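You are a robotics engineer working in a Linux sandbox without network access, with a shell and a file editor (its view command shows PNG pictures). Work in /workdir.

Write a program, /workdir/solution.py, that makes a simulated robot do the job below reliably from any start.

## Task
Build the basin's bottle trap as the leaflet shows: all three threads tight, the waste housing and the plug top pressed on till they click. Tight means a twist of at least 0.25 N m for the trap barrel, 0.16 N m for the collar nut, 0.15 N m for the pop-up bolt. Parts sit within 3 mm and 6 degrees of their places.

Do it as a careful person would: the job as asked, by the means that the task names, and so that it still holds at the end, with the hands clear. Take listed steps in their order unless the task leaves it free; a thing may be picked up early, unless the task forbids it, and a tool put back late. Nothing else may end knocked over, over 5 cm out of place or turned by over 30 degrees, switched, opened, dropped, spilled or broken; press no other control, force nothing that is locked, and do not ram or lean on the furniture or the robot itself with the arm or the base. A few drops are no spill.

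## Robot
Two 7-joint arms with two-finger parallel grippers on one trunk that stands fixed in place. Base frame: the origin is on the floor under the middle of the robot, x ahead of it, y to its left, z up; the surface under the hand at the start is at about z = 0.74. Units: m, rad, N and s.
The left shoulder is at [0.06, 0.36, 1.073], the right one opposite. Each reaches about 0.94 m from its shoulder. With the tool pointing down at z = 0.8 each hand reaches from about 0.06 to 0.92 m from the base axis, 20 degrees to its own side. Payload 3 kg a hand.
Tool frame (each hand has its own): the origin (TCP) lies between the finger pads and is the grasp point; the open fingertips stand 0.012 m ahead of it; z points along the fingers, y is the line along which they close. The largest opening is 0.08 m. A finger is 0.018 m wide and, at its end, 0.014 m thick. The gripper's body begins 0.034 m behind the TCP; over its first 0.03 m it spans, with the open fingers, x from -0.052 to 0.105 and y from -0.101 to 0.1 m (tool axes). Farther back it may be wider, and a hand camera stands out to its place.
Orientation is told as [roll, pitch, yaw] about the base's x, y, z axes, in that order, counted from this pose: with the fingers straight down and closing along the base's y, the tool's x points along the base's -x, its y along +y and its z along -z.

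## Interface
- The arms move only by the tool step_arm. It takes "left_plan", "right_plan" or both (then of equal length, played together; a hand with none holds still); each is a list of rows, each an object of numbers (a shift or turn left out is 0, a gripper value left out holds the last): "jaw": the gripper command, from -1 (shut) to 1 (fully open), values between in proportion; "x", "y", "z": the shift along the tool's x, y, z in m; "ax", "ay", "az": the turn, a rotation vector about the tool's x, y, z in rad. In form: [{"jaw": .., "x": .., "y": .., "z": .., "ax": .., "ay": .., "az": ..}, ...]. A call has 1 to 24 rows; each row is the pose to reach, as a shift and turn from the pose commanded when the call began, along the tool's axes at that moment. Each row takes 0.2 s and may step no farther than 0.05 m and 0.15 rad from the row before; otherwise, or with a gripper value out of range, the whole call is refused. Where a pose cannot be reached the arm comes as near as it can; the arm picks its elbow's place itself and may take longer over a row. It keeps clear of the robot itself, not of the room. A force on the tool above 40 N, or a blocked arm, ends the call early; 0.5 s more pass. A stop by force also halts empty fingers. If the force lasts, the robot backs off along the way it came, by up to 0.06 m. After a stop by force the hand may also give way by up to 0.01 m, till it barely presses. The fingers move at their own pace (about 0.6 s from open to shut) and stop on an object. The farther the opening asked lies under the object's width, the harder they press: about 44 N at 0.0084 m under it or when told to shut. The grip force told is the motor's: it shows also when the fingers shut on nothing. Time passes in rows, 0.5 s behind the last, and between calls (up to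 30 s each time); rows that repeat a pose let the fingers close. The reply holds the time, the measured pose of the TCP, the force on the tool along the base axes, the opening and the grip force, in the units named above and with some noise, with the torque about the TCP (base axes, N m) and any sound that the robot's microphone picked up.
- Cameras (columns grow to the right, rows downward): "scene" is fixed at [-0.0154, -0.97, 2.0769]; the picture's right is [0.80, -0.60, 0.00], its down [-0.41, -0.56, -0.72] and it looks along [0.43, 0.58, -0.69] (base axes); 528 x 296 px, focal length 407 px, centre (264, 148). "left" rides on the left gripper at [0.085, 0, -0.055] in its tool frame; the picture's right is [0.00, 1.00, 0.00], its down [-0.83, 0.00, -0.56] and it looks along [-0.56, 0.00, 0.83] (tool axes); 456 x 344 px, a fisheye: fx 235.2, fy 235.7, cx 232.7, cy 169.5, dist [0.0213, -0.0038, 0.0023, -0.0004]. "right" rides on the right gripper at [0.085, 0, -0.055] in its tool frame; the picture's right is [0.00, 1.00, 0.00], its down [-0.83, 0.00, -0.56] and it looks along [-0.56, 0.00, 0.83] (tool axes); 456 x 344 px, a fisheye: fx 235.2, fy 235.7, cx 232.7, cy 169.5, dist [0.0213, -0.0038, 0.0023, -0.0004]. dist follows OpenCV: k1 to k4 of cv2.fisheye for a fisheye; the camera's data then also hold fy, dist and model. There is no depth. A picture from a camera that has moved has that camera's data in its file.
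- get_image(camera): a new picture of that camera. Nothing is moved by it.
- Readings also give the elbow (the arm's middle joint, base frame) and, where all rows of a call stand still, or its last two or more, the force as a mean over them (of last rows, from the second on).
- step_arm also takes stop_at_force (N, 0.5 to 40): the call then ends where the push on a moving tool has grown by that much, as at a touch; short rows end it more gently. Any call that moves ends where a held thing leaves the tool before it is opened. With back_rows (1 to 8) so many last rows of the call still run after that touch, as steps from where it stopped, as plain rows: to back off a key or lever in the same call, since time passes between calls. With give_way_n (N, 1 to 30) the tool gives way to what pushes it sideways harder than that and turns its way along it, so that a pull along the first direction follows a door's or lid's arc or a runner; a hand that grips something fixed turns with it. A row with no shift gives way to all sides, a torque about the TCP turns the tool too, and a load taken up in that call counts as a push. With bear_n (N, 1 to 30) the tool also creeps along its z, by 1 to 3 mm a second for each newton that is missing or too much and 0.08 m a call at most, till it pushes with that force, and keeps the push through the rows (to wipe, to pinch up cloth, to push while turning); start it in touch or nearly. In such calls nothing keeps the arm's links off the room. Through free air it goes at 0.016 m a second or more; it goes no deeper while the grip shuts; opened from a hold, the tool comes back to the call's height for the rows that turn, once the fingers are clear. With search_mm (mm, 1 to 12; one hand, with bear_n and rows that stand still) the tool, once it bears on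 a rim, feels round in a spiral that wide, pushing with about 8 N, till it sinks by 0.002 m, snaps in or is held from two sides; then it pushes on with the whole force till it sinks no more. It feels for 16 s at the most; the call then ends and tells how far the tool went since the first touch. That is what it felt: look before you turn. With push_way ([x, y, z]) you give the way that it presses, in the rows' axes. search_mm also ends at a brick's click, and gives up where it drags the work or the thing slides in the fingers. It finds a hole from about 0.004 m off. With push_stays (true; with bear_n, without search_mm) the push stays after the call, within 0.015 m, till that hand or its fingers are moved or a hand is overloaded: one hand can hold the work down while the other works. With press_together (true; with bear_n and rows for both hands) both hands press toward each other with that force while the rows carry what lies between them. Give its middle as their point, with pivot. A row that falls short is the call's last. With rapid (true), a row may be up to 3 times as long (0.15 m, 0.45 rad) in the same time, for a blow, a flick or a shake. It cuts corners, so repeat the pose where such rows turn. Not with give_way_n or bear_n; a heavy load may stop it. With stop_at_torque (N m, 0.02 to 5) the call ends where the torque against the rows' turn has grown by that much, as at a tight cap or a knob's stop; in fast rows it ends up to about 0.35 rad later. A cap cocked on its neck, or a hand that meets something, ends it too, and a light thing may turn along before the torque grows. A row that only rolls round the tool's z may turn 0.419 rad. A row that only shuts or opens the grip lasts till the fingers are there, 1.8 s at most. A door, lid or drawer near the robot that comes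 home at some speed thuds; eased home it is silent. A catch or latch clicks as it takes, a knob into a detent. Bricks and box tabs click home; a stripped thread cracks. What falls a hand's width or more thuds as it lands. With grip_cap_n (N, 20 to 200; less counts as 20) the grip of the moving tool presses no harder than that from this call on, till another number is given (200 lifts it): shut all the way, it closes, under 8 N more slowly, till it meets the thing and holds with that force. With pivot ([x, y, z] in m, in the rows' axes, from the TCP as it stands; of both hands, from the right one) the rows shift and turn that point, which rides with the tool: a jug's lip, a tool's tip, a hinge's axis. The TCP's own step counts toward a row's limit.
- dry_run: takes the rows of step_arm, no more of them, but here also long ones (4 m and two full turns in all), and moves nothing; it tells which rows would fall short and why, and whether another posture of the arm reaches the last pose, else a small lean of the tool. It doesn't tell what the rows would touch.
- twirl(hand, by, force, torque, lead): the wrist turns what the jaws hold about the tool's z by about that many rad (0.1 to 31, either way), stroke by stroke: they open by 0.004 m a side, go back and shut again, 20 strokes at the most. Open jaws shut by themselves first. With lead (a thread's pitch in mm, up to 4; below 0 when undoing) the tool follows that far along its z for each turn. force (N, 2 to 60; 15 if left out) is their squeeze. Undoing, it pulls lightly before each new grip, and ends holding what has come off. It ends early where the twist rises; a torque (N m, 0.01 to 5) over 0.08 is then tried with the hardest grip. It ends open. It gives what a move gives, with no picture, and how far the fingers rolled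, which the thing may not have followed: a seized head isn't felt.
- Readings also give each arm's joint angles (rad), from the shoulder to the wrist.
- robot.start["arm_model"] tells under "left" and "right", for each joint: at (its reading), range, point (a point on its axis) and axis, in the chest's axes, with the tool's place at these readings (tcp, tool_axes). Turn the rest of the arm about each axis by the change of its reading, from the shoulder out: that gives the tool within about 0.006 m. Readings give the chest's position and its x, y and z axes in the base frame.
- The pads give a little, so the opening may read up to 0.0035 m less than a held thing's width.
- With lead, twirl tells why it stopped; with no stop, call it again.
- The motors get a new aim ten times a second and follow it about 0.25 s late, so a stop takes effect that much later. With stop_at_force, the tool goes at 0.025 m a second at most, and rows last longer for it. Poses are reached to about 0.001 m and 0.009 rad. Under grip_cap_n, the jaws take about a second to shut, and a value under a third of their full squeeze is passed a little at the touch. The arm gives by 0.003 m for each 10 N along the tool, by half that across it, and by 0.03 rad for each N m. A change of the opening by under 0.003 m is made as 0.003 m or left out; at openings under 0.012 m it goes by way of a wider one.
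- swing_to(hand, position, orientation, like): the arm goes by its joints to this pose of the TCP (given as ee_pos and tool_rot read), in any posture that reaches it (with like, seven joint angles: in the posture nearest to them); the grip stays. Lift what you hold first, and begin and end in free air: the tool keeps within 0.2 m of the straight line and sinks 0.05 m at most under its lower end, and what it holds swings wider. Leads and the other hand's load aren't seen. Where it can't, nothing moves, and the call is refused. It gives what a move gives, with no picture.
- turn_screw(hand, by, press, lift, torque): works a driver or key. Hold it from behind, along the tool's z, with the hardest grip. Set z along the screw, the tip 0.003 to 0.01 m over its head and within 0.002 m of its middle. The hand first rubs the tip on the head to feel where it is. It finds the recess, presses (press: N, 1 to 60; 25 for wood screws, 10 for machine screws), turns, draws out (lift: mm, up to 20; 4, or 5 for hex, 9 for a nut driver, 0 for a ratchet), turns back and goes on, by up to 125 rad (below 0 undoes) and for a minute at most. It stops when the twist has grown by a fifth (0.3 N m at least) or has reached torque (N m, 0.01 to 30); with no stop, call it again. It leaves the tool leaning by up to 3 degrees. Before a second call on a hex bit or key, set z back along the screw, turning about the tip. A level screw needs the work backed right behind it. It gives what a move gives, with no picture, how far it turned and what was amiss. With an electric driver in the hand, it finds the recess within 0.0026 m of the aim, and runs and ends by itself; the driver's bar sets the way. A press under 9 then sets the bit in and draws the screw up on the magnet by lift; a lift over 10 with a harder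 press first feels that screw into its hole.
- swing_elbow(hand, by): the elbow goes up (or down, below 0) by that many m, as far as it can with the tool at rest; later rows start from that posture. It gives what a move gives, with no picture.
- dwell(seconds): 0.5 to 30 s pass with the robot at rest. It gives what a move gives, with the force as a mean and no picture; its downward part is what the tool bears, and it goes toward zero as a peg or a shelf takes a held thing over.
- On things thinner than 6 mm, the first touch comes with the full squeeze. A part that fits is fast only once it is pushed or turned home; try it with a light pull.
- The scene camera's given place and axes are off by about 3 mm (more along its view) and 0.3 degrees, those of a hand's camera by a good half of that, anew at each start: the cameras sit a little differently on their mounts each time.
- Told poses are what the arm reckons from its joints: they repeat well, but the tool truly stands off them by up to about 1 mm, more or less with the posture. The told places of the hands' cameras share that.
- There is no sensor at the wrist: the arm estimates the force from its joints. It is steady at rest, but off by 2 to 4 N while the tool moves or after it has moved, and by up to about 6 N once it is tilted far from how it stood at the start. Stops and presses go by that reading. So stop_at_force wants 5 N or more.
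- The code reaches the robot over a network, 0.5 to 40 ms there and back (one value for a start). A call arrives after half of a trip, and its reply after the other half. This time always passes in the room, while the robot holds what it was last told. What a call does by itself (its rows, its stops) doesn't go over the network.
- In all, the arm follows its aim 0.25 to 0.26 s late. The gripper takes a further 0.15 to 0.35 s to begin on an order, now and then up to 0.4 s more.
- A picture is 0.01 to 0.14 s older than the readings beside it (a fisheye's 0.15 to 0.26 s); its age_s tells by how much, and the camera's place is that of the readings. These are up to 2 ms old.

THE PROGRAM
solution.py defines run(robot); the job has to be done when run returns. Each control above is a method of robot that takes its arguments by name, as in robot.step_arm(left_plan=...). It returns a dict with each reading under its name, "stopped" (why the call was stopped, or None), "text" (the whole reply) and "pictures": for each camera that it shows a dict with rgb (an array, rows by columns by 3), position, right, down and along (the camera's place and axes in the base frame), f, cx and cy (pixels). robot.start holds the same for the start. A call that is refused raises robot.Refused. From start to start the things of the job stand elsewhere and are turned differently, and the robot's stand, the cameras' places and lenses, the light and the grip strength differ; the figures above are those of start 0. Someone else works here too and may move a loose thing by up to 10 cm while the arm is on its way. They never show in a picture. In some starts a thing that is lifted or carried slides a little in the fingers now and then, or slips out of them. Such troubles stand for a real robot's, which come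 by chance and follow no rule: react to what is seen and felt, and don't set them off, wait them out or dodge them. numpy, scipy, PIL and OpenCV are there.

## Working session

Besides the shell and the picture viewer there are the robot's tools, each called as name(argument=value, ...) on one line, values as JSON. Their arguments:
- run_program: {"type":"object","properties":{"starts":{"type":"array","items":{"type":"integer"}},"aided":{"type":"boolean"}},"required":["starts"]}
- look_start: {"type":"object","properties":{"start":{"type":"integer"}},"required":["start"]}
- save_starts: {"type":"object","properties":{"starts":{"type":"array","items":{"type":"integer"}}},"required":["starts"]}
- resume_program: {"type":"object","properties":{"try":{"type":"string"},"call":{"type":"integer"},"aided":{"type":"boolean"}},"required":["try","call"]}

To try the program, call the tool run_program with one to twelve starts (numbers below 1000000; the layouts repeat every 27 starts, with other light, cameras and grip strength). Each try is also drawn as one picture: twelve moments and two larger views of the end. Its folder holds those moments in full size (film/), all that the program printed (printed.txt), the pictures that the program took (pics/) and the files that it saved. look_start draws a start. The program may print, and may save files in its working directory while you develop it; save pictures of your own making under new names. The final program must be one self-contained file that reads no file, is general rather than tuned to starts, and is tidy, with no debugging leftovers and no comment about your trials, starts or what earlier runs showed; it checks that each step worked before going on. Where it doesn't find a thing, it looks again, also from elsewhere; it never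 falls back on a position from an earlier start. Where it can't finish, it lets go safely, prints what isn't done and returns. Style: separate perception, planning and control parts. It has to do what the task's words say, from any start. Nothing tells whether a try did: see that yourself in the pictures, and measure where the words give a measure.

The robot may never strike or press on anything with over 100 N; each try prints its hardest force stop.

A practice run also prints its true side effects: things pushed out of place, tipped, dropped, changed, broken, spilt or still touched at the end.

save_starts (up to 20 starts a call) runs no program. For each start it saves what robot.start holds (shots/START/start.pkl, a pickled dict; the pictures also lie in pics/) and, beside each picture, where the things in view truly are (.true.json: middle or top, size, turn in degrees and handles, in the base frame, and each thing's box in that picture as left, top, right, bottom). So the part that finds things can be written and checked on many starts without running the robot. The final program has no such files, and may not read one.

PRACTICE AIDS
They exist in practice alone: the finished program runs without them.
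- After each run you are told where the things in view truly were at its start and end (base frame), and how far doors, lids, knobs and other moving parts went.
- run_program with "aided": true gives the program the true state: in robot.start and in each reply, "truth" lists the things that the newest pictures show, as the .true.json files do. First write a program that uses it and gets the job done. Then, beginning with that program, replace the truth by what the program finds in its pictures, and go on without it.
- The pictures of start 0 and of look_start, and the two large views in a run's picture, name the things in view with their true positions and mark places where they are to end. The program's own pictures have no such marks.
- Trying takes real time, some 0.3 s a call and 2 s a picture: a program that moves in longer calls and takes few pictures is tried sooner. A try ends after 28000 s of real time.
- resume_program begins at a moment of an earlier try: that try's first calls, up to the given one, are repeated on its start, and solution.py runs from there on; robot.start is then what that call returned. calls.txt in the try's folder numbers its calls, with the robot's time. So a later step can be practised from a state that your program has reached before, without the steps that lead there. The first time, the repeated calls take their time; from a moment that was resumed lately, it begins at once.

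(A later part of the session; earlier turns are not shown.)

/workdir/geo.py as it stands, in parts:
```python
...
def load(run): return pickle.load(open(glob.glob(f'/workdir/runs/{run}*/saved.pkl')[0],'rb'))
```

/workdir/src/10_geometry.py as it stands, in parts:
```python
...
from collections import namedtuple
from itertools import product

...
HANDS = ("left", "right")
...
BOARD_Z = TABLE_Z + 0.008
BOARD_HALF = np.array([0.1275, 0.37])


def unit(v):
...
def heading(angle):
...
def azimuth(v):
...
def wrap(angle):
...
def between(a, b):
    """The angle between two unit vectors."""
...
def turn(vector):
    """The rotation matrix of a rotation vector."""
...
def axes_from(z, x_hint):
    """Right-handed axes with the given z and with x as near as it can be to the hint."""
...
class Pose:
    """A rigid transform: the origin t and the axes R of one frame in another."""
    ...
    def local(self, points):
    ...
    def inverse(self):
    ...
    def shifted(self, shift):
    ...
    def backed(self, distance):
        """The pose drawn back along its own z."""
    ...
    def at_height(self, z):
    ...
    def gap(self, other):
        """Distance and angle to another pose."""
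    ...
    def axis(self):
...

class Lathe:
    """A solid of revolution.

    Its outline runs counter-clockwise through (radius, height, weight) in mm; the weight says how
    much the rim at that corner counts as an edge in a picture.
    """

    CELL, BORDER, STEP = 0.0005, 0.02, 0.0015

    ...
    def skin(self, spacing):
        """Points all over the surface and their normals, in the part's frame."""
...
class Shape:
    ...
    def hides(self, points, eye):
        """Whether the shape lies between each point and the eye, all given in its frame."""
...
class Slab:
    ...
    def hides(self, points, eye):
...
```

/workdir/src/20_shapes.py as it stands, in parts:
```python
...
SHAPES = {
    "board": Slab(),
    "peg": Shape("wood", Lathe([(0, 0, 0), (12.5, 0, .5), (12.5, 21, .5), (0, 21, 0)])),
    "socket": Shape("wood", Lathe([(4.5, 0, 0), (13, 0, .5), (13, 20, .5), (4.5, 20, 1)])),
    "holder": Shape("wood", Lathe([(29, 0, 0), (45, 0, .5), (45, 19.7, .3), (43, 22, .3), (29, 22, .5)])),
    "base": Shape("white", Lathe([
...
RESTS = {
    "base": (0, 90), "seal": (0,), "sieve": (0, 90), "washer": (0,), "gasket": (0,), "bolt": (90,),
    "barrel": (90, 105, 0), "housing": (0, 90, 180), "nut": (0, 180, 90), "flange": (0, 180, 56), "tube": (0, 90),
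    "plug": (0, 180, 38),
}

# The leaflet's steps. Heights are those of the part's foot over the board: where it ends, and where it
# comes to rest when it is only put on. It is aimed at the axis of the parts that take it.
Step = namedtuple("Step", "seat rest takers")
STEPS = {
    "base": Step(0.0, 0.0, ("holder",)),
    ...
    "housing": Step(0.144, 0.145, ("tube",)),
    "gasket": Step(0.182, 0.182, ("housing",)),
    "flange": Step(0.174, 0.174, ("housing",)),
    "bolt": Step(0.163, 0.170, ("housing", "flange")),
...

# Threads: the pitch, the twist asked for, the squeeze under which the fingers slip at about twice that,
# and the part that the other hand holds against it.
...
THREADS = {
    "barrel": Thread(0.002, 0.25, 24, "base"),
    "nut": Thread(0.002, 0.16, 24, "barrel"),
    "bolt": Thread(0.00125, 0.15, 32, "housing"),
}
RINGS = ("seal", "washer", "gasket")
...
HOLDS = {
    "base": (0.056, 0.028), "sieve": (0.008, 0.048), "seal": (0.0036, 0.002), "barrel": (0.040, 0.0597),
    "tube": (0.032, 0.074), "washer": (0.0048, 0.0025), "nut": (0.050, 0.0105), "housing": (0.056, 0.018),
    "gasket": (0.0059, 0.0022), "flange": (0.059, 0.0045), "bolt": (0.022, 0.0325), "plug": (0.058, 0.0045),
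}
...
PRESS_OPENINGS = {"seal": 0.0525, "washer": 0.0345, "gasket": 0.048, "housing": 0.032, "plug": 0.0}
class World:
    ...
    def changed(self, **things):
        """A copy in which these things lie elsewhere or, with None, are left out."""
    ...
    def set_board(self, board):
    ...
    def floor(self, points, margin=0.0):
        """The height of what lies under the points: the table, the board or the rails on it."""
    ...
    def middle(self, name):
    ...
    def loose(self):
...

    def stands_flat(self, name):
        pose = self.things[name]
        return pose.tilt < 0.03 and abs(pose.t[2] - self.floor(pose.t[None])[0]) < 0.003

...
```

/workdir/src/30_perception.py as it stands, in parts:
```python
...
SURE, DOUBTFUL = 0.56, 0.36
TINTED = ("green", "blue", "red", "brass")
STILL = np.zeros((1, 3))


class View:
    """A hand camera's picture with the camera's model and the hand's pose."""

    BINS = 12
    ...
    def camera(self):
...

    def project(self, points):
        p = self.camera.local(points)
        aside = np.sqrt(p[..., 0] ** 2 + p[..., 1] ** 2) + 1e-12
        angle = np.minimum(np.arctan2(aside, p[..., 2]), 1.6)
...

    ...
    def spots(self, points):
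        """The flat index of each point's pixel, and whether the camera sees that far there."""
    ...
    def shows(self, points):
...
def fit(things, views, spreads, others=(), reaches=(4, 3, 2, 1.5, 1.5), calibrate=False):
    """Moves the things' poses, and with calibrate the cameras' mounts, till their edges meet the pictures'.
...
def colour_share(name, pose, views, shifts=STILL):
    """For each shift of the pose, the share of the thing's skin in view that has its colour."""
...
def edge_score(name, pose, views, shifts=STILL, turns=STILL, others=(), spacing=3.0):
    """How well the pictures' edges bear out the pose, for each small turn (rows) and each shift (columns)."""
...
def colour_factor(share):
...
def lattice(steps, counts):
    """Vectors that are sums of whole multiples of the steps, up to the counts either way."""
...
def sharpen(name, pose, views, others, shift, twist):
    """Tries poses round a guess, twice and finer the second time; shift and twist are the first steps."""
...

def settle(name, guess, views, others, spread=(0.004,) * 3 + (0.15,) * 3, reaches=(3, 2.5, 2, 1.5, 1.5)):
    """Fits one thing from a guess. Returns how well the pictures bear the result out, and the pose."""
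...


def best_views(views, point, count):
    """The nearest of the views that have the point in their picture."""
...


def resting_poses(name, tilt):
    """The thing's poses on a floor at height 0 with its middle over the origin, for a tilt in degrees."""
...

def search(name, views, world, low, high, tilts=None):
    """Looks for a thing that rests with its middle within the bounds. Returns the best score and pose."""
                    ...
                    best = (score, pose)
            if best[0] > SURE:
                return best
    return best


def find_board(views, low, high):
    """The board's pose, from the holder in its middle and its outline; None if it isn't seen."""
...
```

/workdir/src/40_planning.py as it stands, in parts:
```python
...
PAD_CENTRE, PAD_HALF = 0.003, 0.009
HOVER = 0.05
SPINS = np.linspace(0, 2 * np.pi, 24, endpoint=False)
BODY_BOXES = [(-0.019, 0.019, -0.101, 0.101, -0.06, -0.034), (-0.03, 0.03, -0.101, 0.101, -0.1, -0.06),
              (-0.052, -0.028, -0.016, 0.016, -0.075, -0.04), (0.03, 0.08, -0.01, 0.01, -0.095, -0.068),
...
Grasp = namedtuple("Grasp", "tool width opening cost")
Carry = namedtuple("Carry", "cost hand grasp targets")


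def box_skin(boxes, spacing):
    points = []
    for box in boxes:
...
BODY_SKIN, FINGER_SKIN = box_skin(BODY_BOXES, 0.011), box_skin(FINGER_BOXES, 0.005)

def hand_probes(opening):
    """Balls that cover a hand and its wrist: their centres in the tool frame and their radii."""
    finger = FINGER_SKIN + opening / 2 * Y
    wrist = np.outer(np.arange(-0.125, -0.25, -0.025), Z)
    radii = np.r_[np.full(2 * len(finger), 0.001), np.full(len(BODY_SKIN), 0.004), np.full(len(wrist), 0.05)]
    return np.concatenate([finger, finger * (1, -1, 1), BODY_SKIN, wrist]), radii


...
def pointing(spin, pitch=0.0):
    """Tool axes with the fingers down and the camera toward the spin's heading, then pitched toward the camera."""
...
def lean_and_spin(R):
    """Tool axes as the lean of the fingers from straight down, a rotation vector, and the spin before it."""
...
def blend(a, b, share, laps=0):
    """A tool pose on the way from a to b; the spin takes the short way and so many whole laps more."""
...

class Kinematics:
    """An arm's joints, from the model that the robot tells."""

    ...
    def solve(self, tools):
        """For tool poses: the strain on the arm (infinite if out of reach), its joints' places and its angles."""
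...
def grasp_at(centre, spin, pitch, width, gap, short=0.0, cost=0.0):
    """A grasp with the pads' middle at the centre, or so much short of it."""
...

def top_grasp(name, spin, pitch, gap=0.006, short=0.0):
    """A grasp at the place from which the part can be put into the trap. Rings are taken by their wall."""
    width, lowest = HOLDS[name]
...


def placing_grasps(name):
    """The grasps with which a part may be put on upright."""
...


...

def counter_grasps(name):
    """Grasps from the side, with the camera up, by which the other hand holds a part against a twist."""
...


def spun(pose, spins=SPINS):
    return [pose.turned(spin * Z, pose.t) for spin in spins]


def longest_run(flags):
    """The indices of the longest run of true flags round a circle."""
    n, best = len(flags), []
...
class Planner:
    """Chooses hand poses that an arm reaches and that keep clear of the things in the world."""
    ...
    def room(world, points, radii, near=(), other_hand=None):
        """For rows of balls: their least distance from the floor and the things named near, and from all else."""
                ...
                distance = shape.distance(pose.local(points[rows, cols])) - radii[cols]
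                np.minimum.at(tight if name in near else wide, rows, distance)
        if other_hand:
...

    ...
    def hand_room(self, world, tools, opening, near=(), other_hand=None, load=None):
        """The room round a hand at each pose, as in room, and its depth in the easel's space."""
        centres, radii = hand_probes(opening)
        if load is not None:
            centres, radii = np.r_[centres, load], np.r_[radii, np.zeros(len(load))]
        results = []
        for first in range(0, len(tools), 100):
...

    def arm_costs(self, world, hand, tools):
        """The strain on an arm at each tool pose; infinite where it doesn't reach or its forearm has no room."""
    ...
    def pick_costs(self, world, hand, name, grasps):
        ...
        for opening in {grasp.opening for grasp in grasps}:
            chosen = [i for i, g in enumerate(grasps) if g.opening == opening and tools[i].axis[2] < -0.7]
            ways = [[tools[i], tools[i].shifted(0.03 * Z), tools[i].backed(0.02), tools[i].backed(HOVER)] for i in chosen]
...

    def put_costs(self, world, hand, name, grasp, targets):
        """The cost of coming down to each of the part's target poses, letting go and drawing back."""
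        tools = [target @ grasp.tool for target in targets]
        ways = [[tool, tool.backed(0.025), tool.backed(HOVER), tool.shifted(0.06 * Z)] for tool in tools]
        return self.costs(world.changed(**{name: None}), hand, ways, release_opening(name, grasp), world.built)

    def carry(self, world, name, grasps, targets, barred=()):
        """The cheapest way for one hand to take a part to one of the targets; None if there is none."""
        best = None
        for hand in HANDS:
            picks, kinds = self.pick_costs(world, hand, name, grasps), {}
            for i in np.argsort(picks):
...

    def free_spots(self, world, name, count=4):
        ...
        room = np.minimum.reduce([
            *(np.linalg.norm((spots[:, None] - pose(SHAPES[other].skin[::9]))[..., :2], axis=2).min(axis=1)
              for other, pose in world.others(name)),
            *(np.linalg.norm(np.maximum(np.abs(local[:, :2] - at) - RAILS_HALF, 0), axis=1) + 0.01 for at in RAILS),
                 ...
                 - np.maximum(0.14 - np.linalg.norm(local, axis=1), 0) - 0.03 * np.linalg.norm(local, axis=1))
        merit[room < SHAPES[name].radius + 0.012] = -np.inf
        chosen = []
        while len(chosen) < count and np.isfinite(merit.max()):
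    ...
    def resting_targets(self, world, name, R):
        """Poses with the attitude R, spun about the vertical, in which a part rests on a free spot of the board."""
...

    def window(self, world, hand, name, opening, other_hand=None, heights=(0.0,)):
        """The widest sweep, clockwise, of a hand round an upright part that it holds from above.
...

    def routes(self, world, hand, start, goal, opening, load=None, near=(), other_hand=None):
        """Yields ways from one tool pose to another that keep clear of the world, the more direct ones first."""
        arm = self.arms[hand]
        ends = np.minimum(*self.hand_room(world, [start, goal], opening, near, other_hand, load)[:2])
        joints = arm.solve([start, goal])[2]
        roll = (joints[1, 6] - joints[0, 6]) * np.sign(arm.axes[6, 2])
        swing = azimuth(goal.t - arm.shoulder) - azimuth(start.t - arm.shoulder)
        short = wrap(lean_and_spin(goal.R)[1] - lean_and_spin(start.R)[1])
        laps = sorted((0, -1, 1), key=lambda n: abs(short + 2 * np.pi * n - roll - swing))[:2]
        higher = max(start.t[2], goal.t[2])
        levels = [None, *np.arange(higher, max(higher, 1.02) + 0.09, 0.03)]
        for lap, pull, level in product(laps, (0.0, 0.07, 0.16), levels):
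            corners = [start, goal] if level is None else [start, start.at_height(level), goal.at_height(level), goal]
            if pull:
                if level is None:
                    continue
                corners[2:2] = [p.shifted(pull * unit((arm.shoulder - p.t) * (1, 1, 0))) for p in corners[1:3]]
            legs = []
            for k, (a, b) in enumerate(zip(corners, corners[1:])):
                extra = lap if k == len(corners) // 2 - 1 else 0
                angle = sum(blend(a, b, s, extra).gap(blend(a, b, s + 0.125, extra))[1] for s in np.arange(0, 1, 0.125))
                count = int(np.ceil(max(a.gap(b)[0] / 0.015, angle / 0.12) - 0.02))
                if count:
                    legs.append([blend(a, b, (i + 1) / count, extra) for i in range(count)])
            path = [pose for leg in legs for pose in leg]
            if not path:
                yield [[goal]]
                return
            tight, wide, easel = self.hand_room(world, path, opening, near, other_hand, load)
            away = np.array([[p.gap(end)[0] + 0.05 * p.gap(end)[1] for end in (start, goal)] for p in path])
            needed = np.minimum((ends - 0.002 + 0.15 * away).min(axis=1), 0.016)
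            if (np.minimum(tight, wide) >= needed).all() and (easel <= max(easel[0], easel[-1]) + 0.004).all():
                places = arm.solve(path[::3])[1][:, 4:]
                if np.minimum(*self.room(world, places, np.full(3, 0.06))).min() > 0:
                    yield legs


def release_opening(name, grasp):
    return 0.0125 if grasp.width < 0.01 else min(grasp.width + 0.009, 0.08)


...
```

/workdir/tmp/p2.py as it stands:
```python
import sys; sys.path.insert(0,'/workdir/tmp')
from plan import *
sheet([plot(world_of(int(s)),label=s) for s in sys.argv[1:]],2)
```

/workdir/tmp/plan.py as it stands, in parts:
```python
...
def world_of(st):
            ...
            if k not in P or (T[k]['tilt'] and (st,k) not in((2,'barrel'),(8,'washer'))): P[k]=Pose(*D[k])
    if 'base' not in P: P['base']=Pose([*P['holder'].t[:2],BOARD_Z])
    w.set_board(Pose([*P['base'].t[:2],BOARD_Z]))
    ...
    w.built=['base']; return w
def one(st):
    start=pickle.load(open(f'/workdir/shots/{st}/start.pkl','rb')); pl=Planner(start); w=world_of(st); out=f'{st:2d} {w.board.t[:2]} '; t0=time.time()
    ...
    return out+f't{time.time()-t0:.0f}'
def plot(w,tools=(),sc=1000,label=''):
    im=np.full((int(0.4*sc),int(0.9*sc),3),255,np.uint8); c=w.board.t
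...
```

```bash
cd /workdir && python - <<'E'
import re
s=open('src/20_shapes.py').read()
old=s[s.index("# The leaflet's steps."):s.index("# Threads:")]
new='''# The leaflet's steps. Heights are those of the part's foot over the board: where it ends, where it comes
# to rest when it is only put on, and where it may first meet a rim. It is aimed at the axis of its takers.
Step = namedtuple("Step", "seat rest entry takers")
STEPS = {
    "base": Step(0.0, 0.0, 0.022, ("holder",)),
    "sieve": Step(0.004, 0.004, 0.056, ("base",)),
    "seal": Step(0.042, 0.042, 0.056, ("base",)),
    "barrel": Step(0.047, 0.053, 0.056, ("base",)),
    "tube": Step(0.062, 0.062, 0.119, ("barrel",)),
    "washer": Step(0.119, 0.119, 0.160, ("tube",)),
    "nut": Step(0.109, 0.115, 0.160, ("tube",)),
    "housing": Step(0.144, 0.145, 0.160, ("tube",)),
    "gasket": Step(0.182, 0.182, 0.186, ("housing",)),
    "flange": Step(0.174, 0.174, 0.186, ("housing",)),
    "bolt": Step(0.163, 0.170, 0.177, ("flange",)),
    "plug": Step(0.212, 0.213, 0.223, ("bolt",)),
}

'''
s=s.replace(old,new).replace('''("housing",)),
    "plug"''','''("flange",)),
    "plug"''')
s=s.replace('Step = namedtuple("Step", "seat rest entry takers")','Step = namedtuple("Step", "seat rest entry taker")').replace("axis of its takers.","axis of its taker.")
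s=re.sub(r', \("(\w+)",\)\),',r', "\1"),',s)
s=s.replace("}\n\n\n# The leaflet","}\n\n# The leaflet")
old=s[s.index("    def stands_flat"):]
new='''    def with_trap(self, change):
        """A copy in which the change of pose is made to all the parts that are built in."""
        return self.changed(**{name: change(self.things[name]) for name in self.built})

    def before(self, name):
        """A copy in which all the steps before this part's are done."""
        world = self.changed()
        world.built = list(STEPS)[:list(STEPS).index(name)]
        for earlier in world.built:
            if earlier not in self.built:
                world.things[earlier] = world.place_for(earlier, STEPS[earlier].seat)
        return world

    def place_for(self, name, height):
        """The upright pose at this height over the board on the axis of the part that takes this one."""
        taker = STEPS[name].taker
        return Pose(self.things[taker](SHAPES[taker].height * Z)).at_height(BOARD_Z + height)

    def aside(self, name):
        """How far a part's middle is from the trap's axis."""
        return np.linalg.norm((self.middle(name) - self.board.t)[:2])

    def proud(self, name):
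        """How far a part stands over its seat."""
        return self.things[name].t[2] - BOARD_Z - STEPS[name].seat

    def is_put_on(self, name):
        """Whether a part sits on the trap, straight and as deep as it goes without being pressed or turned."""
        step, pose = STEPS[name], self.things[name]
        off = np.linalg.norm((pose.t - self.place_for(name, 0).t)[:2])
        if name in RINGS:
            return off < 0.004 and pose.tilt < 0.3 and -0.004 < self.proud(name) < step.entry - step.seat - 0.002 * (
                name != "gasket")
        return off < 0.003 and pose.tilt < 0.12 and -0.004 < self.proud(name) < step.rest - step.seat + 0.0035
'''
s=s.replace(old,new)
open('src/20_shapes.py','w').write(s)

s=open('src/30_perception.py').read()
s=s.replace('''    def project(self, points):''','''    def in_hand(self):
        """The same view in the tool's frame."""
        view = copy.copy(self)
        view.told, view.tool = self.tool.inverse() @ self.told, Pose()
        return view

    def project(self, points):''')
old=s[s.index("def settle("):s.index("def best_views")]
new='''def settle(name, guess, views, others, spread=FREE, known=False):
    """Fits one thing from a guess. Returns how well the pictures bear the result out, and the pose.

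    The colour counts less for a thing that is known to be there, since the hand may shade it.
    """
    poses, met = fit({name: guess}, views, {name: spread}, others, (3, 2.5, 2, 1.5, 1.5))
    pose = poses[name]
    edges = max(edge_score(name, pose, views, others=others)[0, 0], 0)
    colour = max(colour_factor(colour_share(name, pose, views)[0]), 0.7 * known)
    if SHAPES[name].round:
        pose = Pose(pose.t, axes_from(pose.axis, guess.R[:, 0]))
    return float(np.sqrt(met[name] * edges * colour)), pose


def refit(name, guess, views, world):
    """Fits a loose part near where it was last seen; one that seems to stand flat is set on its floor."""
    others = world.others(name)
    best = max((settle(name, start, views, others, known=True)
                for start in (guess, sharpen(name, guess, views, others, 0.002, 0.06))), key=lambda found: found[0])
    pose = best[1]
    foot = Pose(pose.t, axes_from(Z, pose.R[:, 0])) if pose.tilt < 0.15 else None
    if foot:
        foot = foot.at_height(world.floor(foot.t[None])[0]).shifted((pose(SHAPES[name].middle) - pose.t) * (1, 1, 0))
        flat = settle(name, foot, views, others, FLAT, known=True)
        if flat[0] > 0.92 * best[0]:
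            return flat[0], Pose(flat[1].t, axes_from(Z, pose.R[:, 0]))
    return best


def fit_held(name, guess, views):
    """A held part's pose in the tool frame: near the guess, unless the pictures clearly show that it has slid."""
    views, across = [view.in_hand() for view in views], 0.001 if name in RINGS else 0.0004
    best = settle(name, guess, views, (), (0.0012, across, 0.001, 10 * across, 0.03, 0.008), known=True)
    for shift, twist in ((0.0015, 0.06), (0.004, 0.2)):
        start = sharpen(name, guess, views, (), shift, twist)
        slid = settle(name, start, views, (), (0.004, 0.002, 0.004, 0.05, 0.2, 0.05), known=True)
        if slid[0] > 1.25 * best[0]:
            best = slid
        if best[0] > SURE:
            break
    return best


def fit_on_trap(name, views, world):
    """Fits a part that should sit on the trap's axis, at any height that it may have there and turned any way."""
    step, others = STEPS[name], world.others(name)
    shifts = lattice([0.001 * X, 0.001 * Y, Z], (2, 2, 0))
    shifts = np.concatenate([shifts + z * Z for z in np.arange(0, step.entry - step.seat + 0.003, 0.0015)])
    seat = world.place_for(name, step.seat)
    guesses = [seat] if SHAPES[name].round else spun(seat, np.arange(0, 2 * np.pi, 0.07))
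    scores = np.array([edge_score(name, guess, views, shifts, others=others)[0] for guess in guesses])
    k, m = np.unravel_index(scores.argmax(), scores.shape)
    starts = [guesses[k], guesses[k].shifted(shifts[m])]
    best = max((settle(name, start, views, others, ON_TRAP, known=True) for start in starts), key=lambda found: found[0])
    if best[0] < SURE:
        for start in (starts[1], starts[1].at_height(BOARD_Z + step.entry)):
            askew = settle(name, sharpen(name, start, views, others, 0.003, 0.16), views, others, known=True)
            if askew[0] > 1.25 * best[0]:
                best = askew
    return best


def thread_ripple(pose, view):
    """How strongly the picture ripples with the pitch of the bolt's thread at the bolt's foot."""
    heights = np.arange(0.002, 0.0105, 0.0001)
    bearings = azimuth(pose.local(view.camera.t)) + np.linspace(-0.9, 0.9, 13)
    points = pose(np.array([[0.004 * heading(b) + z * Z for z in heights] for b in bearings]))
    seen = view.shows(points) & ~SHAPES["bolt"].hides(pose.local(points).reshape(-1, 3),
                                                      pose.local(view.camera.t)).reshape(points.shape[:2])
    if seen.mean() < 0.5:
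        return np.nan
    light = np.log(cv2.remap(view.light, view.project(points).astype(np.float32), None, cv2.INTER_CUBIC) + 20)
    light -= cv2.blur(light, (int(round(THREADS["bolt"].pitch / 0.0001)) | 1, 1))
    weights = seen * np.hanning(len(heights))
    waves = np.exp(2j * np.pi * np.outer(heights, np.linspace(0.92, 1.08, 5)) / THREADS["bolt"].pitch)
    lines = (light * weights) @ waves / weights.sum()
    return max(np.abs(np.exp(1j * lag * bearings) @ lines).max() for lag in np.arange(-3, 3.1, 0.5))


def end_for_end(name, pose):
    return pose.turned(np.pi * pose.R[:, 0], pose(SHAPES[name].middle))


'''
s=s.replace(old,new)
s=s.replace('STILL = np.zeros((1, 3))\n','''STILL = np.zeros((1, 3))
# How far a fit may shift and turn a thing: a loose one, one that stands flat, and one on the trap.
FREE = (0.004, 0.004, 0.004, 0.15, 0.15, 0.15)
FLAT = (0.004, 0.004, 0.0003, 0.002, 0.002, 0.15)
ON_TRAP = (0.002, 0.002, 0.002, 0.015, 0.015, 0.1)
''')
s=s.replace("def search(name, views, world, low, high, tilts=None):","def search(name, views, world, low, high, tilts=None, enough=SURE):").replace("            if best[0] > SURE:\n                return best\n    return best\n\n\ndef find_board","            if best[0] > enough:\n                return best\n    return best\n\n\ndef find_board")
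s+='''

def calibrate(views, world):
    """Corrects the cameras' mounts, and the world's things with them, from views of them from many sides."""
    spreads = {name: FLAT if name in ("holder", "base") else FREE for name in world.things}
    things = {name: pose for name, pose in world.things.items() if name not in ("peg", "socket")}
    things = fit(things, views, spreads, reaches=(6, 5, 4, 3, 2, 1.5), calibrate=True)[0]
    world.things.update(things)
    world.set_board(Pose(things["holder"].t, world.board.R).at_height(BOARD_Z))
'''
open('src/30_perception.py','w').write(s)

s=open('src/10_geometry.py').read()
s=s.replace('''class Lathe:''','''def spun(pose, spins=SPINS):
    """The pose turned about the vertical through its origin by each of the angles."""
    return [pose.turned(spin * Z, pose.t) for spin in spins]


class Lathe:''').replace("BOARD_HALF = np.array([0.1275, 0.37])\n","BOARD_HALF = np.array([0.1275, 0.37])\nSPINS = np.linspace(0, 2 * np.pi, 24, endpoint=False)\n")
open('src/10_geometry.py','w').write(s)

s=open('src/40_planning.py').read()
s=s.replace("SPINS = np.linspace(0, 2 * np.pi, 24, endpoint=False)\n","")
s=s.replace("HOVER = 0.05\n","HOVER, SIDE_HOVER, OVER_TRAP = 0.05, 0.075, 0.022\nCAMERA = Pose([0.085, 0, -0.055], axes_from([-0.56, 0, 0.83], Y))\n")
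s=s.replace('''Carry = namedtuple("Carry", "cost hand grasp targets")''','''Carry = namedtuple("Carry", "cost hand grasp targets")
# A clockwise sweep of a hand round an upright part; first is the tool's pose at its start, from the part's foot.
Sweep = namedtuple("Sweep", "cost hand first angle")
# How one hand holds the trap, lifted so far, while the other twists a part on it.
Counter = namedtuple("Counter", "cost hand grasp lift sweep")''')
s=s.replace('''def spun(pose, spins=SPINS):
    return [pose.turned(spin * Z, pose.t) for spin in spins]


''','')
old=s[s.index("def placing_grasps"):s.index("def counter_grasps")]
new='''def upright_grasps(name, pitches, shorts=(0.0,)):
    """Grasps from all round a part, with the hand pitched by each of these degrees. Rings are taken by their wall."""
    if name not in RINGS:
        return [top_grasp(name, *choice) for choice in product(SPINS, np.radians(pitches), (0.006, 0.0032), shorts)]
    grasps, offset = [], SHAPES[name].radius - HOLDS[name][0] / 2
    for spin, pitch, side in product(SPINS, np.radians(pitches), (-1, 1)):
        grasp = top_grasp(name, spin, pitch, 0.0052)
        grasps.append(grasp._replace(tool=grasp.tool.shifted(side * offset * grasp.tool.R[:, 1]), cost=5 * abs(pitch)))
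    return grasps


def placing_grasps(name):
    """The grasps with which a part may be put on upright."""
    if name in RINGS:
        return upright_grasps(name, (0, -5, 5, -10, 10, -15, 15, -21, 21))
    grasps = upright_grasps(name, (0, -8, 8, -16, 16, -26, 26, 38))
    if name not in ("flange", "plug"):
        grasps += upright_grasps(name, (52, 65, 78, 90), (0, 0.0035, 0.0065))
    return grasps


def shifting_grasps(name, pose):
    """Other grasps for a part that rests in this pose; they only serve to take it to where there is room."""
    shape, grasps = SHAPES[name], []
    if pose.tilt < 0.7:
        return upright_grasps(name, (-32, 32, -42, 42, -52, 52))
    if name == "barrel":
        for spin, pitch in product((np.pi / 2, -np.pi / 2), np.radians([90, 75, 105, -90, -75, -105])):
            grasps.append(grasp_at(0.005 * Z, spin, pitch, 0.058, 0.005, cost=3.0))
        for spin, pitch in product(SPINS, np.radians([90, 70, -90, -70])):
            grasp = grasp_at(0.052 * Z, spin, pitch, 0.033, 0.005, cost=2.5)
            grasps.append(grasp._replace(tool=shape.lathes[1].frame @ grasp.tool))
        return grasps + upright_grasps(name, (65, 90, -65, -90), (0, 0.0035))
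    if name == "bolt":
        across = Pose(shape.middle, axes_from(-X, Z) @ turn(np.pi * X))
        for spin, pitch in product((np.pi / 2, -np.pi / 2), np.radians([0, -15, 15, -30, 30, -45, 45])):
            lowest = -0.009 + PAD_HALF * (abs(np.cos(pitch)) + abs(np.sin(pitch)))
            grasp = grasp_at(lowest * Z, spin, pitch, shape.height, 0.005, cost=2.0)
            grasps.append(grasp._replace(tool=across @ grasp.tool))
    heights = (0.022, 0.038) if name == "bolt" else shape.height * np.array([0.3, 0.5])
    for height, spin, pitch, short in product(heights, SPINS[[0, 1, 11, 12, 13, 23]],
                                              np.radians([90, 70, 110, -90, -70, -110]), (0, 0.004)):
        grasps.append(grasp_at(height * Z, spin, pitch, 2 * shape.radius, 0.0045, short, 100 * short))
    return grasps


'''
s=s.replace(old,new)
s=s.replace('''def top_grasp(name, spin, pitch, gap=0.006, short=0.0):
    """A grasp at the place from which the part can be put into the trap. Rings are taken by their wall."""''','''def top_grasp(name, spin, pitch, gap=0.006, short=0.0):
    """A grasp at the height at which a part can be held as it is put into the trap."""''')
s=s.replace("np.minimum.at(tight if name in near else wide, rows, distance)","np.minimum.at(tight if name in near else wide, rows, distance + 0.0008 * (name in near))")
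s=s.replace("tools[i].axis[2] < -0.7]","tools[i].axis[2] < -0.55]")
s=s.replace('''        ways = [[tool, tool.backed(0.025), tool.backed(HOVER), tool.shifted(0.06 * Z)] for tool in tools]
''','''        rise = max(STEPS[name].entry + BOARD_Z - targets[0].t[2], 0) if world.is_at_trap(targets[0]) else 0
        ways = [[tool, tool.backed(0.025), tool.backed(HOVER), tool.shifted((rise + 0.04) * Z)] for tool in tools]
''')
s=s.replace('''        best = None
        for hand in HANDS:
            picks, kinds''','''        best = None
        for hand in HANDS if targets else ():
            picks, kinds''')
old=s[s.index("    def window("):s.index("    def routes(")]
new='''    def to_trap(self, world, name, barred=()):
        """The best way to take a part from where it rests straight onto the trap."""
        grasps = placing_grasps(name)
        height = stop_height(name, grasps[0].tool.inverse()) + 0.004 * (name in RINGS)
        return self.carry(world, name, grasps, spun(world.place_for(name, height)), barred)

    def to_free_spot(self, world, name, barred=()):
        """The best way to take a part to where there is room: standing if it can, else as it rests now."""
        pose = world.things[name]
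        carry = None
        if 0 in RESTS[name]:
            carry = self.carry(world, name, placing_grasps(name), self.resting_targets(world, name, np.eye(3)), barred)
        return carry or self.carry(world, name, shifting_grasps(name, pose),
                                   self.resting_targets(world, name, nearest_rest(name, pose)), barred)

    def will_be_blocked(self, world, name):
        """Whether the trap, grown up to this part's step, will stand in the way of taking it."""
        later = world.before(name)
        if "barrel" in later.built:
            toward = azimuth(world.middle(name) - world.board.t)
            later.things["barrel"] = Pose(later.things["barrel"].t, turn(toward * Z))
        carry = self.to_trap(later, name)
        return carry is None or carry.cost > carry.grasp.cost + 3.0

    def sweep(self, world, hand, name, other_hand=None, heights=(0.0,)):
        """The widest sweep of a hand round an upright part that it holds from above; None if there is none."""
        foot, best = Pose(world.things[name].t), None
        spins = -np.linspace(0, 2 * np.pi, 48, endpoint=False)
        for pitch in np.radians([0, 4, -4, 8, -8, 13, -13]):
            grasps = [top_grasp(name, spin, pitch) for spin in spins]
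            ways = [[(foot @ grasp.tool).shifted(height * Z) for height in heights] for grasp in grasps]
            costs = self.costs(world.changed(**{name: None}), hand, ways, grasps[0].opening, world.built, other_hand)
            run = longest_run(costs < 3.0)
            trim = max(len(run) - 34, 0)
            run = run[trim // 2:len(run) - (trim + 1) // 2]
            angle = (len(run) - 1) * 2 * np.pi / len(spins)
            if angle > (best.angle if best else 0) + 0.5:
                best = Sweep(np.median(costs[run]) + 10 * abs(pitch) + 2 / angle, hand, grasps[run[0]].tool, angle)
            if angle > (0.9 if other_hand else 2.5):
                break
        return best

    def side_grasps(self, world, name):
        """The ways in which a hand can hold the trap from the side against a twist on this part; the best first."""
        held, found = THREADS[name].counter, []
        for hand, lift in product(HANDS, (0.05, 0.065, 0.085, 0.11) if held == "base" else (0.0,)):
            raised = world.with_trap(lambda pose: pose.shifted(lift * Z))
            part = upright(raised.things[held])
            grasps = counter_grasps(held)
            if held != "barrel":
                grasps = [grasp._replace(tool=spin @ grasp.tool) for grasp in grasps for spin in spun(Pose())]
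            ways = [[(part @ grasp.tool).backed(back) for back in (0, 0.025, 0.05, SIDE_HOVER)] for grasp in grasps]
            costs = self.costs(raised, hand, ways, grasps[0].opening, world.built) + 25 * lift
            found += [Counter(cost, hand, grasp, lift, None) for cost, grasp in zip(costs, grasps) if np.isfinite(cost)]
        return sorted(found, key=lambda counter: counter.cost)

    def counter(self, world, name):
        """The best way to hold the trap with one hand and twist this part with the other; None if there is none."""
        best, tried = None, dict.fromkeys(HANDS, 0)
        for counter in self.side_grasps(world, name):
            tried[counter.hand] += 1
            if tried[counter.hand] <= 4 and (best is None or counter.cost < best.cost - 2.0):
                raised = world.with_trap(lambda pose: pose.shifted(counter.lift * Z))
                side = upright(raised.things[THREADS[name].counter]) @ counter.grasp.tool
                sweep = self.sweep(raised, other(counter.hand), name, (side, counter.grasp.opening))
                if sweep and (best is None or counter.cost + sweep.cost < best.cost):
                    best = counter._replace(cost=counter.cost + sweep.cost, sweep=sweep)
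        return best

    def outlet_turn(self, world, name):
        """How far, clockwise, the trap had best be turned for a hand to hold it; None if no turn will do."""
        angles = np.arange(0, 2 * np.pi, np.pi / 12 if name == "nut" else np.pi / 4)
        worlds = [world.with_trap(lambda pose: pose.turned(-angle * Z, pose.t)) for angle in angles]
        rough = np.array([min((side.cost for side in self.side_grasps(turned, name)), default=np.inf)
                          for turned in worlds])
        rough += 0.3 * np.minimum(np.maximum(np.roll(rough, 1), np.roll(rough, -1)), 5) + 1.5 * (angles > 0)
        best = (np.inf, None)
        for k in np.argsort(rough)[:5]:
            counter = self.counter(worlds[k], name) if np.isfinite(rough[k]) else None
            if counter and rough[k] + counter.sweep.cost < best[0]:
                best = (rough[k] + counter.sweep.cost, angles[k])
        return best[1]

    def press_pose(self, world, name, tried=()):
        """The hand, and its pose, for pressing on a part's top with the fingertips; None if there is none."""
        top, options = world.things[name](SHAPES[name].height * Z), []
        for hand, pitch in product(HANDS, np.radians([0, -7, 7, -14, 14])):
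            tip = np.array([-PAD_HALF * np.sign(pitch), 0, 0.012])
            tools = [Pose(top - pointing(spin, pitch) @ tip, pointing(spin, pitch)) for spin in SPINS]
            ways = [[tool.shifted(0.003 * Z), tool.shifted(HOVER * Z)] for tool in tools]
            costs = self.costs(world.changed(**{name: None}), hand, ways, PRESS_OPENINGS[name], world.built)
            options += [(cost + 8 * abs(pitch) + 2 * sum(abs(tool.R[:, 1] @ t.R[:, 1]) for t in tried), hand, tool)
                        for cost, tool in zip(costs, tools) if np.isfinite(cost)]
        return options

    def viewpoints(self, world, point, distance, pitches=(0, -18, 18, 34), bearings=(0.0,)):
        """Tool poses from which a hand's camera has a free view of a point: (cost, hand, tool) for each."""
        tools = []
        for spin, pitch, bearing in product(SPINS, np.radians(pitches), bearings):
            R = pointing(spin, pitch)
            sight = R @ turn(bearing * Y) @ CAMERA.axis
            eye = point - distance * sight
            if not any(SHAPES[name].hides(pose.local((point - 0.04 * sight)[None]), pose.local(eye))[0]
                       for name, pose in world.things.items() if name in world.built):
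                tools.append(Pose(eye - R @ CAMERA.t, R))
        found = []
        for hand in HANDS:
            costs = self.costs(world, hand, [[tool.shifted(-0.005 * Z)] for tool in tools], 0.08)
            found += [(cost + between(tool.axis, -Z), hand, tool) for cost, tool in zip(costs, tools) if np.isfinite(cost)]
        return found

'''
s=s.replace(old,new)
s=s.replace('''        """The hand, and its pose, for pressing on a part's top with the fingertips; None if there is none."""''','''        """Poses for pressing on a part's top with the fingertips: (cost, hand, tool) for each."""''').replace("def press_pose(","def press_poses(")
old=s[s.index("def release_opening"):]
new='''def other(hand):
    return HANDS[1 - HANDS.index(hand)]


def upright(pose):
    return Pose(pose.t, axes_from(Z, pose.R[:, 0]))


def release_opening(grasp):
    return 0.0125 if grasp.width < 0.01 else min(grasp.width + 0.009, grasp.opening)


def stop_height(name, held):
    """The height over the board at which a part's foot stops as it is lowered; held is its pose in the hand.

    A ring goes only till the finger inside it meets the rim of the part that takes it.
    """
    step = STEPS[name]
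    if name not in RINGS:
        return step.rest
    corners = np.array([(x, 0, 0.012) for x in (-PAD_HALF, PAD_HALF)])
    return step.entry - held.local(corners)[:, 2].min()


def nearest_rest(name, pose):
    """The axes nearest to the pose's with which a part stands or lies on a level floor."""
    up = pose.R[2]
    ups = [rest.R[2] for tilt in set(RESTS[name]) & {0, 90, 180} for rest in resting_poses(name, tilt)]
    if SHAPES[name].round:
        ups = [np.hypot(u[0], u[1]) * heading(azimuth(up)) + u[2] * Z for u in ups]
    best = max(ups, key=lambda u: u @ up)
    return pose.R @ turn(unit(np.cross(best, up)) * between(best, up))


def squared(name, pose):
    """The same pose with a round part's x axis turned to point up, so that the fingers can close level."""
    if SHAPES[name].round and 0.03 < pose.tilt < np.pi - 0.03:
        return Pose(pose.t, axes_from(pose.axis, Z))
    return pose
'''
s=s.replace(old,new).replace("release_opening(name, grasp)","release_opening(grasp)")
old=s[s.index("    def routes("):s.index("def other(hand)")]
new='''    def routes(self, world, hand, start, goal, opening, load=None, near=(), other_hand=None):
        """Yields ways from one tool pose to another that keep clear of the world, the more direct ones first.

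        Away from its ends, a way keeps the hand and its load higher than any loose part stands.
        """
        arm = self.arms[hand]
        ends = np.minimum(*self.hand_room(world, [start, goal], opening, near, other_hand, load)[:2])
        joints = arm.solve([start, goal])[2]
        roll = (joints[1, 6] - joints[0, 6]) * np.sign(arm.axes[6, 2])
        swing = azimuth(goal.t - arm.shoulder) - azimuth(start.t - arm.shoulder)
        short = wrap(lean_and_spin(goal.R)[1] - lean_and_spin(start.R)[1])
        laps = sorted((0, -1, 1), key=lambda n: abs(short + 2 * np.pi * n - roll - swing))[:2]
        higher = max(start.t[2], goal.t[2])
        levels = [None, *np.arange(higher, max(higher, 1.02) + 0.09, 0.02)]
        tops = max([BOARD_Z + 0.025, *(world.top(name) for name in world.loose())]) + 0.008
        centres, radii = hand_probes(opening, load)
        for lap, pull, level in product(laps, (0.0, 0.07, 0.16), levels):
            corners = [start, goal] if level is None else [start, start.at_height(level), goal.at_height(level), goal]
            if pull:
                if level is None:
                    continue
                corners[2:2] = [p.shifted(pull * unit((arm.shoulder - p.t) * (1, 1, 0))) for p in corners[1:3]]
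            legs = [leg_between(a, b, lap * (k == len(corners) // 2 - 1)) for k, (a, b) in enumerate(pairwise(corners))]
            path = [pose for leg in legs for pose in leg]
            if not path:
                yield [[goal]]
                return
            away = np.array([[p.gap(end)[0] + 0.05 * p.gap(end)[1] for end in (start, goal)] for p in path])
            aside = np.array([min(np.linalg.norm((p.t - end.t)[:2]) for end in (start, goal)) for p in path])
            if any((p(centres)[:, 2] - radii).min() < tops for p, far in zip(path, aside > 0.04) if far):
                continue
            tight, wide, easel = self.hand_room(world, path, opening, near, other_hand, load)
            needed = np.minimum((ends - 0.002 + 0.15 * away).min(axis=1), 0.016)
            if (np.minimum(tight, wide) >= needed).all() and (easel <= max(easel[0], easel[-1]) + 0.004).all():
                places = arm.solve(path[::3])[1][:, 4:]
                if np.minimum(*self.room(world, places, np.full(3, 0.06))).min() > 0:
                    yield [leg for leg in legs if leg]


'''
s=s.replace(old,new)
s=s.replace('''def hand_probes(opening):
    """Balls that cover a hand and its wrist: their centres in the tool frame and their radii."""
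    finger = FINGER_SKIN + opening / 2 * Y
    wrist = np.outer(np.arange(-0.125, -0.25, -0.025), Z)
    radii = np.r_[np.full(2 * len(finger), 0.001), np.full(len(BODY_SKIN), 0.004), np.full(len(wrist), 0.05)]
    return np.concatenate([finger, finger * (1, -1, 1), BODY_SKIN, wrist]), radii
''','''def hand_probes(opening, load=None):
    """Balls that cover a hand, its wrist and its load: their centres in the tool frame and their radii."""
    finger = FINGER_SKIN + opening / 2 * Y
    wrist = np.outer(np.arange(-0.125, -0.25, -0.025), Z)
    groups = [(finger, 0.001), (finger * (1, -1, 1), 0.001), (BODY_SKIN, 0.004), (wrist, 0.05)]
    groups += [] if load is None else [(load, 0.0)]
    return np.concatenate([g for g, _ in groups]), np.concatenate([np.full(len(g), radius) for g, radius in groups])
''')
s=s.replace('''        centres, radii = hand_probes(opening)
        if load is not None:
            centres, radii = np.r_[centres, load], np.r_[radii, np.zeros(len(load))]
''','''        centres, radii = hand_probes(opening, load)
''')
s=s.replace('''class Kinematics:''','''def leg_between(a, b, laps=0):
    """Tool poses close together from just after a up to b; none if the two are the same."""
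    angle = sum(blend(a, b, s, laps).gap(blend(a, b, s + 0.125, laps))[1] for s in np.arange(0, 1, 0.125))
    count = int(np.ceil(max(a.gap(b)[0] / 0.015, angle / 0.12) - 0.02))
    return [blend(a, b, (i + 1) / count, laps) for i in range(count)]


class Kinematics:''')
s=s.replace('''        merit[room < SHAPES[name].radius + 0.012] = -np.inf
''','''        merit -= np.maximum(0.06 - np.linalg.norm((spots - world.middle(name))[:, :2], axis=1), 0)
        merit[room < SHAPES[name].radius + 0.012] = -np.inf
''')
s=s.replace("np.linalg.norm((spots[:, None] - pose(SHAPES[other].skin[::9]))[..., :2], axis=2).min(axis=1)\n              for other, pose in world.others(name))","np.linalg.norm((spots[:, None] - pose(SHAPES[thing].skin[::9]))[..., :2], axis=2).min(axis=1)\n              for thing, pose in world.others(name))")
open('src/40_planning.py','w').write(s)

s=open('src/10_geometry.py').read()
s=s.replace("from itertools import product","from itertools import count, pairwise, product")
open('src/10_geometry.py','w').write(s)
s=open('src/20_shapes.py').read()
s=s.replace('''    def aside(self, name):''','''    def is_at_trap(self, pose):
        return np.linalg.norm((pose.t - self.board.t)[:2]) < 0.03

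    def aside(self, name):''')
open('src/20_shapes.py','w').write(s)
E
sed -i 's/import count, pairwise/import pairwise/' src/10_geometry.py
python - <<'E'
s=open('/workdir/tmp/plan.py').read()
a=s.index("def one(st)"); b=s.index("def plot(")
s=s[:a]+'''def desc(c): return f"{c.hand[0]}{np.degrees(np.arctan2(c.grasp.tool.R[2,0],-c.grasp.tool.R[2,2])):.0f}/{c.cost:.1f}"
def aside(pl,w,n):
    c=pl.to_free_spot(w,n)
    if c is None: return f'{n[:4]}:CANT '
    w.things[n]=squared(n,c.targets[pl.put_costs(w,c.hand,n,c.grasp,c.targets).argmin()]); return f'{n[:4]}>{desc(c)} '
def one(st):
    start=pickle.load(open(f'/workdir/shots/{st}/start.pkl','rb')); pl=Planner(start); w=world_of(st); out=f'{st:2d} {np.round(w.board.t[:2],2)} '; t0=time.time()
    for n in w.loose()[3:]:
        if w.aside(n)<0.14 and pl.will_be_blocked(w,n): out+=aside(pl,w,n)
    out+='| '
    for n in list(STEPS)[1:]:
        if n in w.things:
            c=pl.to_trap(w,n)
            if c is None: out+=aside(pl,w,n); c=pl.to_trap(w,n)
            if c is None: out+=f'{n[:4]}:NONE '
            elif c.cost>c.grasp.cost+1.5: out+=f'{n[:4]}:{desc(c)} '
        w.things[n]=w.place_for(n,STEPS[n].seat); w.built.append(n)
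        if n in THREADS:
            S=[s for s in (pl.sweep(w,h,n) for h in HANDS) if s]; s=min(S,key=lambda s:s.cost) if S else None
            a=pl.outlet_turn(w,n)
            if a is None: out+=f'[{n[:4]} NOHOLD] '; continue
            w=w.with_trap(lambda p:p.turned(-a*Z,p.t)); c=pl.counter(w,n)
            out+=f'[{s.hand[0]}{s.angle:.1f}/{s.cost:.1f} {c.hand[0]}{np.degrees(azimuth((upright(w.things[THREADS[n].counter])@c.grasp.tool).axis)):.0f} {c.lift or ""} {c.sweep.angle:.1f}/{c.cost:.1f}] '
    return out+f't{time.time()-t0:.0f}'
'''+s[b:]
s=s.replace("    if 'base' not in P: P['base']=Pose([*P['holder'].t[:2],BOARD_Z])","    if 'base' not in P: P['base']=Pose([0.79,0.07 if st==19 else -0.03,BOARD_Z])")
open('/workdir/tmp/plan.py','w').write(s)
E
time python tmp/plan.py 0 2 3 4 8 9 13 14 15 17 19 11
```

```text
 0 [0.74 0.07] | barr>l-90/3.1 [l4.3/0.5 r-30 0.065 1.8/2.8] [l4.3/0.5 r-30  1.2/1.7] bolt:r90/5.4 [l4.3/0.5 r90  1.6/4.3] t32
 2 [ 0.74 -0.03] wash>r-10/1.9 | [r4.3/0.5 r-45 0.065 1.8/2.9] [r4.3/0.5 l-0  2.0/1.0] [r4.3/0.5 l-60  1.6/4.2] t26
 3 [0.74 0.07] hous>l-8/1.1 | [l4.3/0.5 r-15 0.065 1.8/2.7] [l4.3/0.5 r60  2.1/1.0] [l4.3/0.5 r60  1.6/4.2] t30
 4 [ 0.74 -0.03] | [r4.3/0.5 r90 0.065 1.8/2.9] [r4.3/0.5 l-0  1.7/1.2] bolt>r-110/6.6 [r4.3/0.5 l-60  1.6/4.2] t29
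 8 [ 0.74 -0.03] hous>r-8/0.5 bolt>r-105/3.9 | [r4.3/0.5 r-45 0.065 1.8/2.9] [r4.3/0.5 l-60  2.1/1.0] [r4.3/0.5 l-60  1.6/4.2] t30
 9 [ 0.74 -0.03] bolt:CANT | [r4.3/0.5 r-45 0.065 1.8/2.9] [r4.3/0.5 l-60  2.1/1.0] bolt:CANT bolt:NONE [r4.3/0.5 l-60  1.6/4.2] t30
13 [ 0.74 -0.03] wash>r10/2.8 | [r4.3/0.5 r-45 0.065 1.8/2.9] [r4.3/0.5 l-0  2.0/1.0] bolt:r90/5.3 [r4.3/0.5 l-60  1.6/4.2] t26
14 [0.74 0.07] bolt>r90/1.3 | [l4.3/0.5 r-30 0.065 1.8/2.7] [l4.3/0.5 r-0  1.8/1.1] [l4.3/0.5 r90  1.6/4.3] t28
15 [ 0.79 -0.03] tube>l-26/0.8 bolt>r90/2.0 | barr:l90/5.8 [r4.3/1.6 r-15 0.065 1.3/6.7] [r4.3/1.6 l-75  1.8/2.3] [r2.4/2.1 l-90  1.0/4.9] t30
17 [ 0.79 -0.03] hous:CANT | [r4.3/1.6 l-0 0.065 1.6/4.0] wash>l32/3.7 [r4.3/1.6 l-75  1.8/2.3] hous:CANT hous:NONE [r2.4/2.1 l-75  0.8/5.7] t29
19 [0.79 0.07] | [l4.3/0.6 r75 0.065 1.8/3.0] [l4.3/0.6 r45  2.1/2.4] [l4.3/0.8 r75  0.9/5.3] t24
11 [ 0.74 -0.03] bolt>r90/0.0 | barr>l-90/4.4 [r4.3/0.5 r-45 0.065 1.8/2.9] [r4.3/0.5 l-0  2.0/1.0] [r4.3/0.5 l-0  1.6/4.3] t27
real	2m53.701s
user	5m25.165s
sys	0m10.795s
```

```bash
cd /workdir && python - <<'E'
s=open('src/40_planning.py').read()
s=s.replace('''            costs = self.costs(raised, hand, ways, grasps[0].opening, world.built) + 25 * lift
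''','''            inward = np.array([azimuth(way[0].axis) for way in ways]) * -np.sign(self.arms[hand].shoulder[1])
            costs = self.costs(raised, hand, ways, grasps[0].opening, world.built) + 25 * lift
            costs += np.where(np.abs(inward - 1.15) < 0.75, 2 * (inward - 1.2) ** 2, np.inf)
''')
open('src/40_planning.py','w').write(s)
E
python tmp/p2.py 17 19 15 9; cat > tmp/p3.py <<'E'
import sys; sys.path.insert(0,'/workdir/tmp')
from plan import *
np.set_printoptions(precision=4,suppress=True,linewidth=200)
for st,n in((9,'bolt'),(17,'housing')):
    start=pickle.load(open(f'/workdir/shots/{st}/start.pkl','rb')); pl=Planner(start); w=world_of(st)
    P=w.things[n]; print(n,w.middle(n),P.axis)
    G=shifting_grasps(n,P)+placing_grasps(n); T=[P@g.tool for g in G]; R=[]
    for g,t in zip(G,T):
        if t.axis[2]<-0.55:
            a,b,e=pl.hand_room(w.changed(**{n:None}),[t],g.opening); R.append((min(a[0],b[0]),a[0],b[0],e[0],g.width,np.degrees(between(t.axis,-Z)),np.degrees(azimuth(t.axis)),np.degrees(azimuth(t.R[:,0])),t))
    R.sort(key=lambda r:-r[0]); R=R[:400]
    S=[pl.arm_costs(w,h,[r[-1] for r in R]) for h in HANDS]
    k=0
    for r,a,b in zip(R,*S):
        if min(a,b)<99 and k<8: print(np.array(r[:-1]),a,b); k+=1
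E
python tmp/p3.py
```

```text
bolt [ 0.8012 -0.0394  0.759 ] [-0.6657 -0.7462 -0.0003]
[ -0.0051   0.001   -0.0051   0.       0.06    15.     -41.6606 -41.7388] inf 1.4507194404510368
[ -0.0051   0.001   -0.0051   0.       0.06    15.     -41.6606 138.2612] inf 1.426903353248832
[  -0.0055   -0.0051   -0.0055    0.0061    0.022    24.8302   83.6586 -137.1157] inf 0.515429637074613
[ -0.006    0.001   -0.006    0.       0.06    30.     -41.6997 138.2551] 0.012604927278984615 0.372535317952582
[ -0.006    0.001   -0.006    0.       0.06    30.     -41.6997 -41.7449] 1.5967590088171222 0.37281915079468636
[  -0.007     0.0022   -0.007     0.        0.022    20.0196   48.2664 -131.7336] inf 0.006804543186621235
[  -0.0075   -0.0015   -0.0075    0.        0.022    20.0196   48.2664 -131.7336] inf 0.006769549559844223
[  -0.0075    0.0027   -0.0075    0.        0.022    12.0196   48.2664 -131.7336] inf 0.004382786363428542
housing [ 0.871 -0.03   0.769] [0. 0. 1.]
[  -0.0011    0.014    -0.0011    0.        0.056    32.       29.     -151.    ] inf 1.7063670081141693
[  -0.0011    0.014    -0.0011    0.        0.056    32.       29.     -151.    ] inf 1.7063670081141693
```

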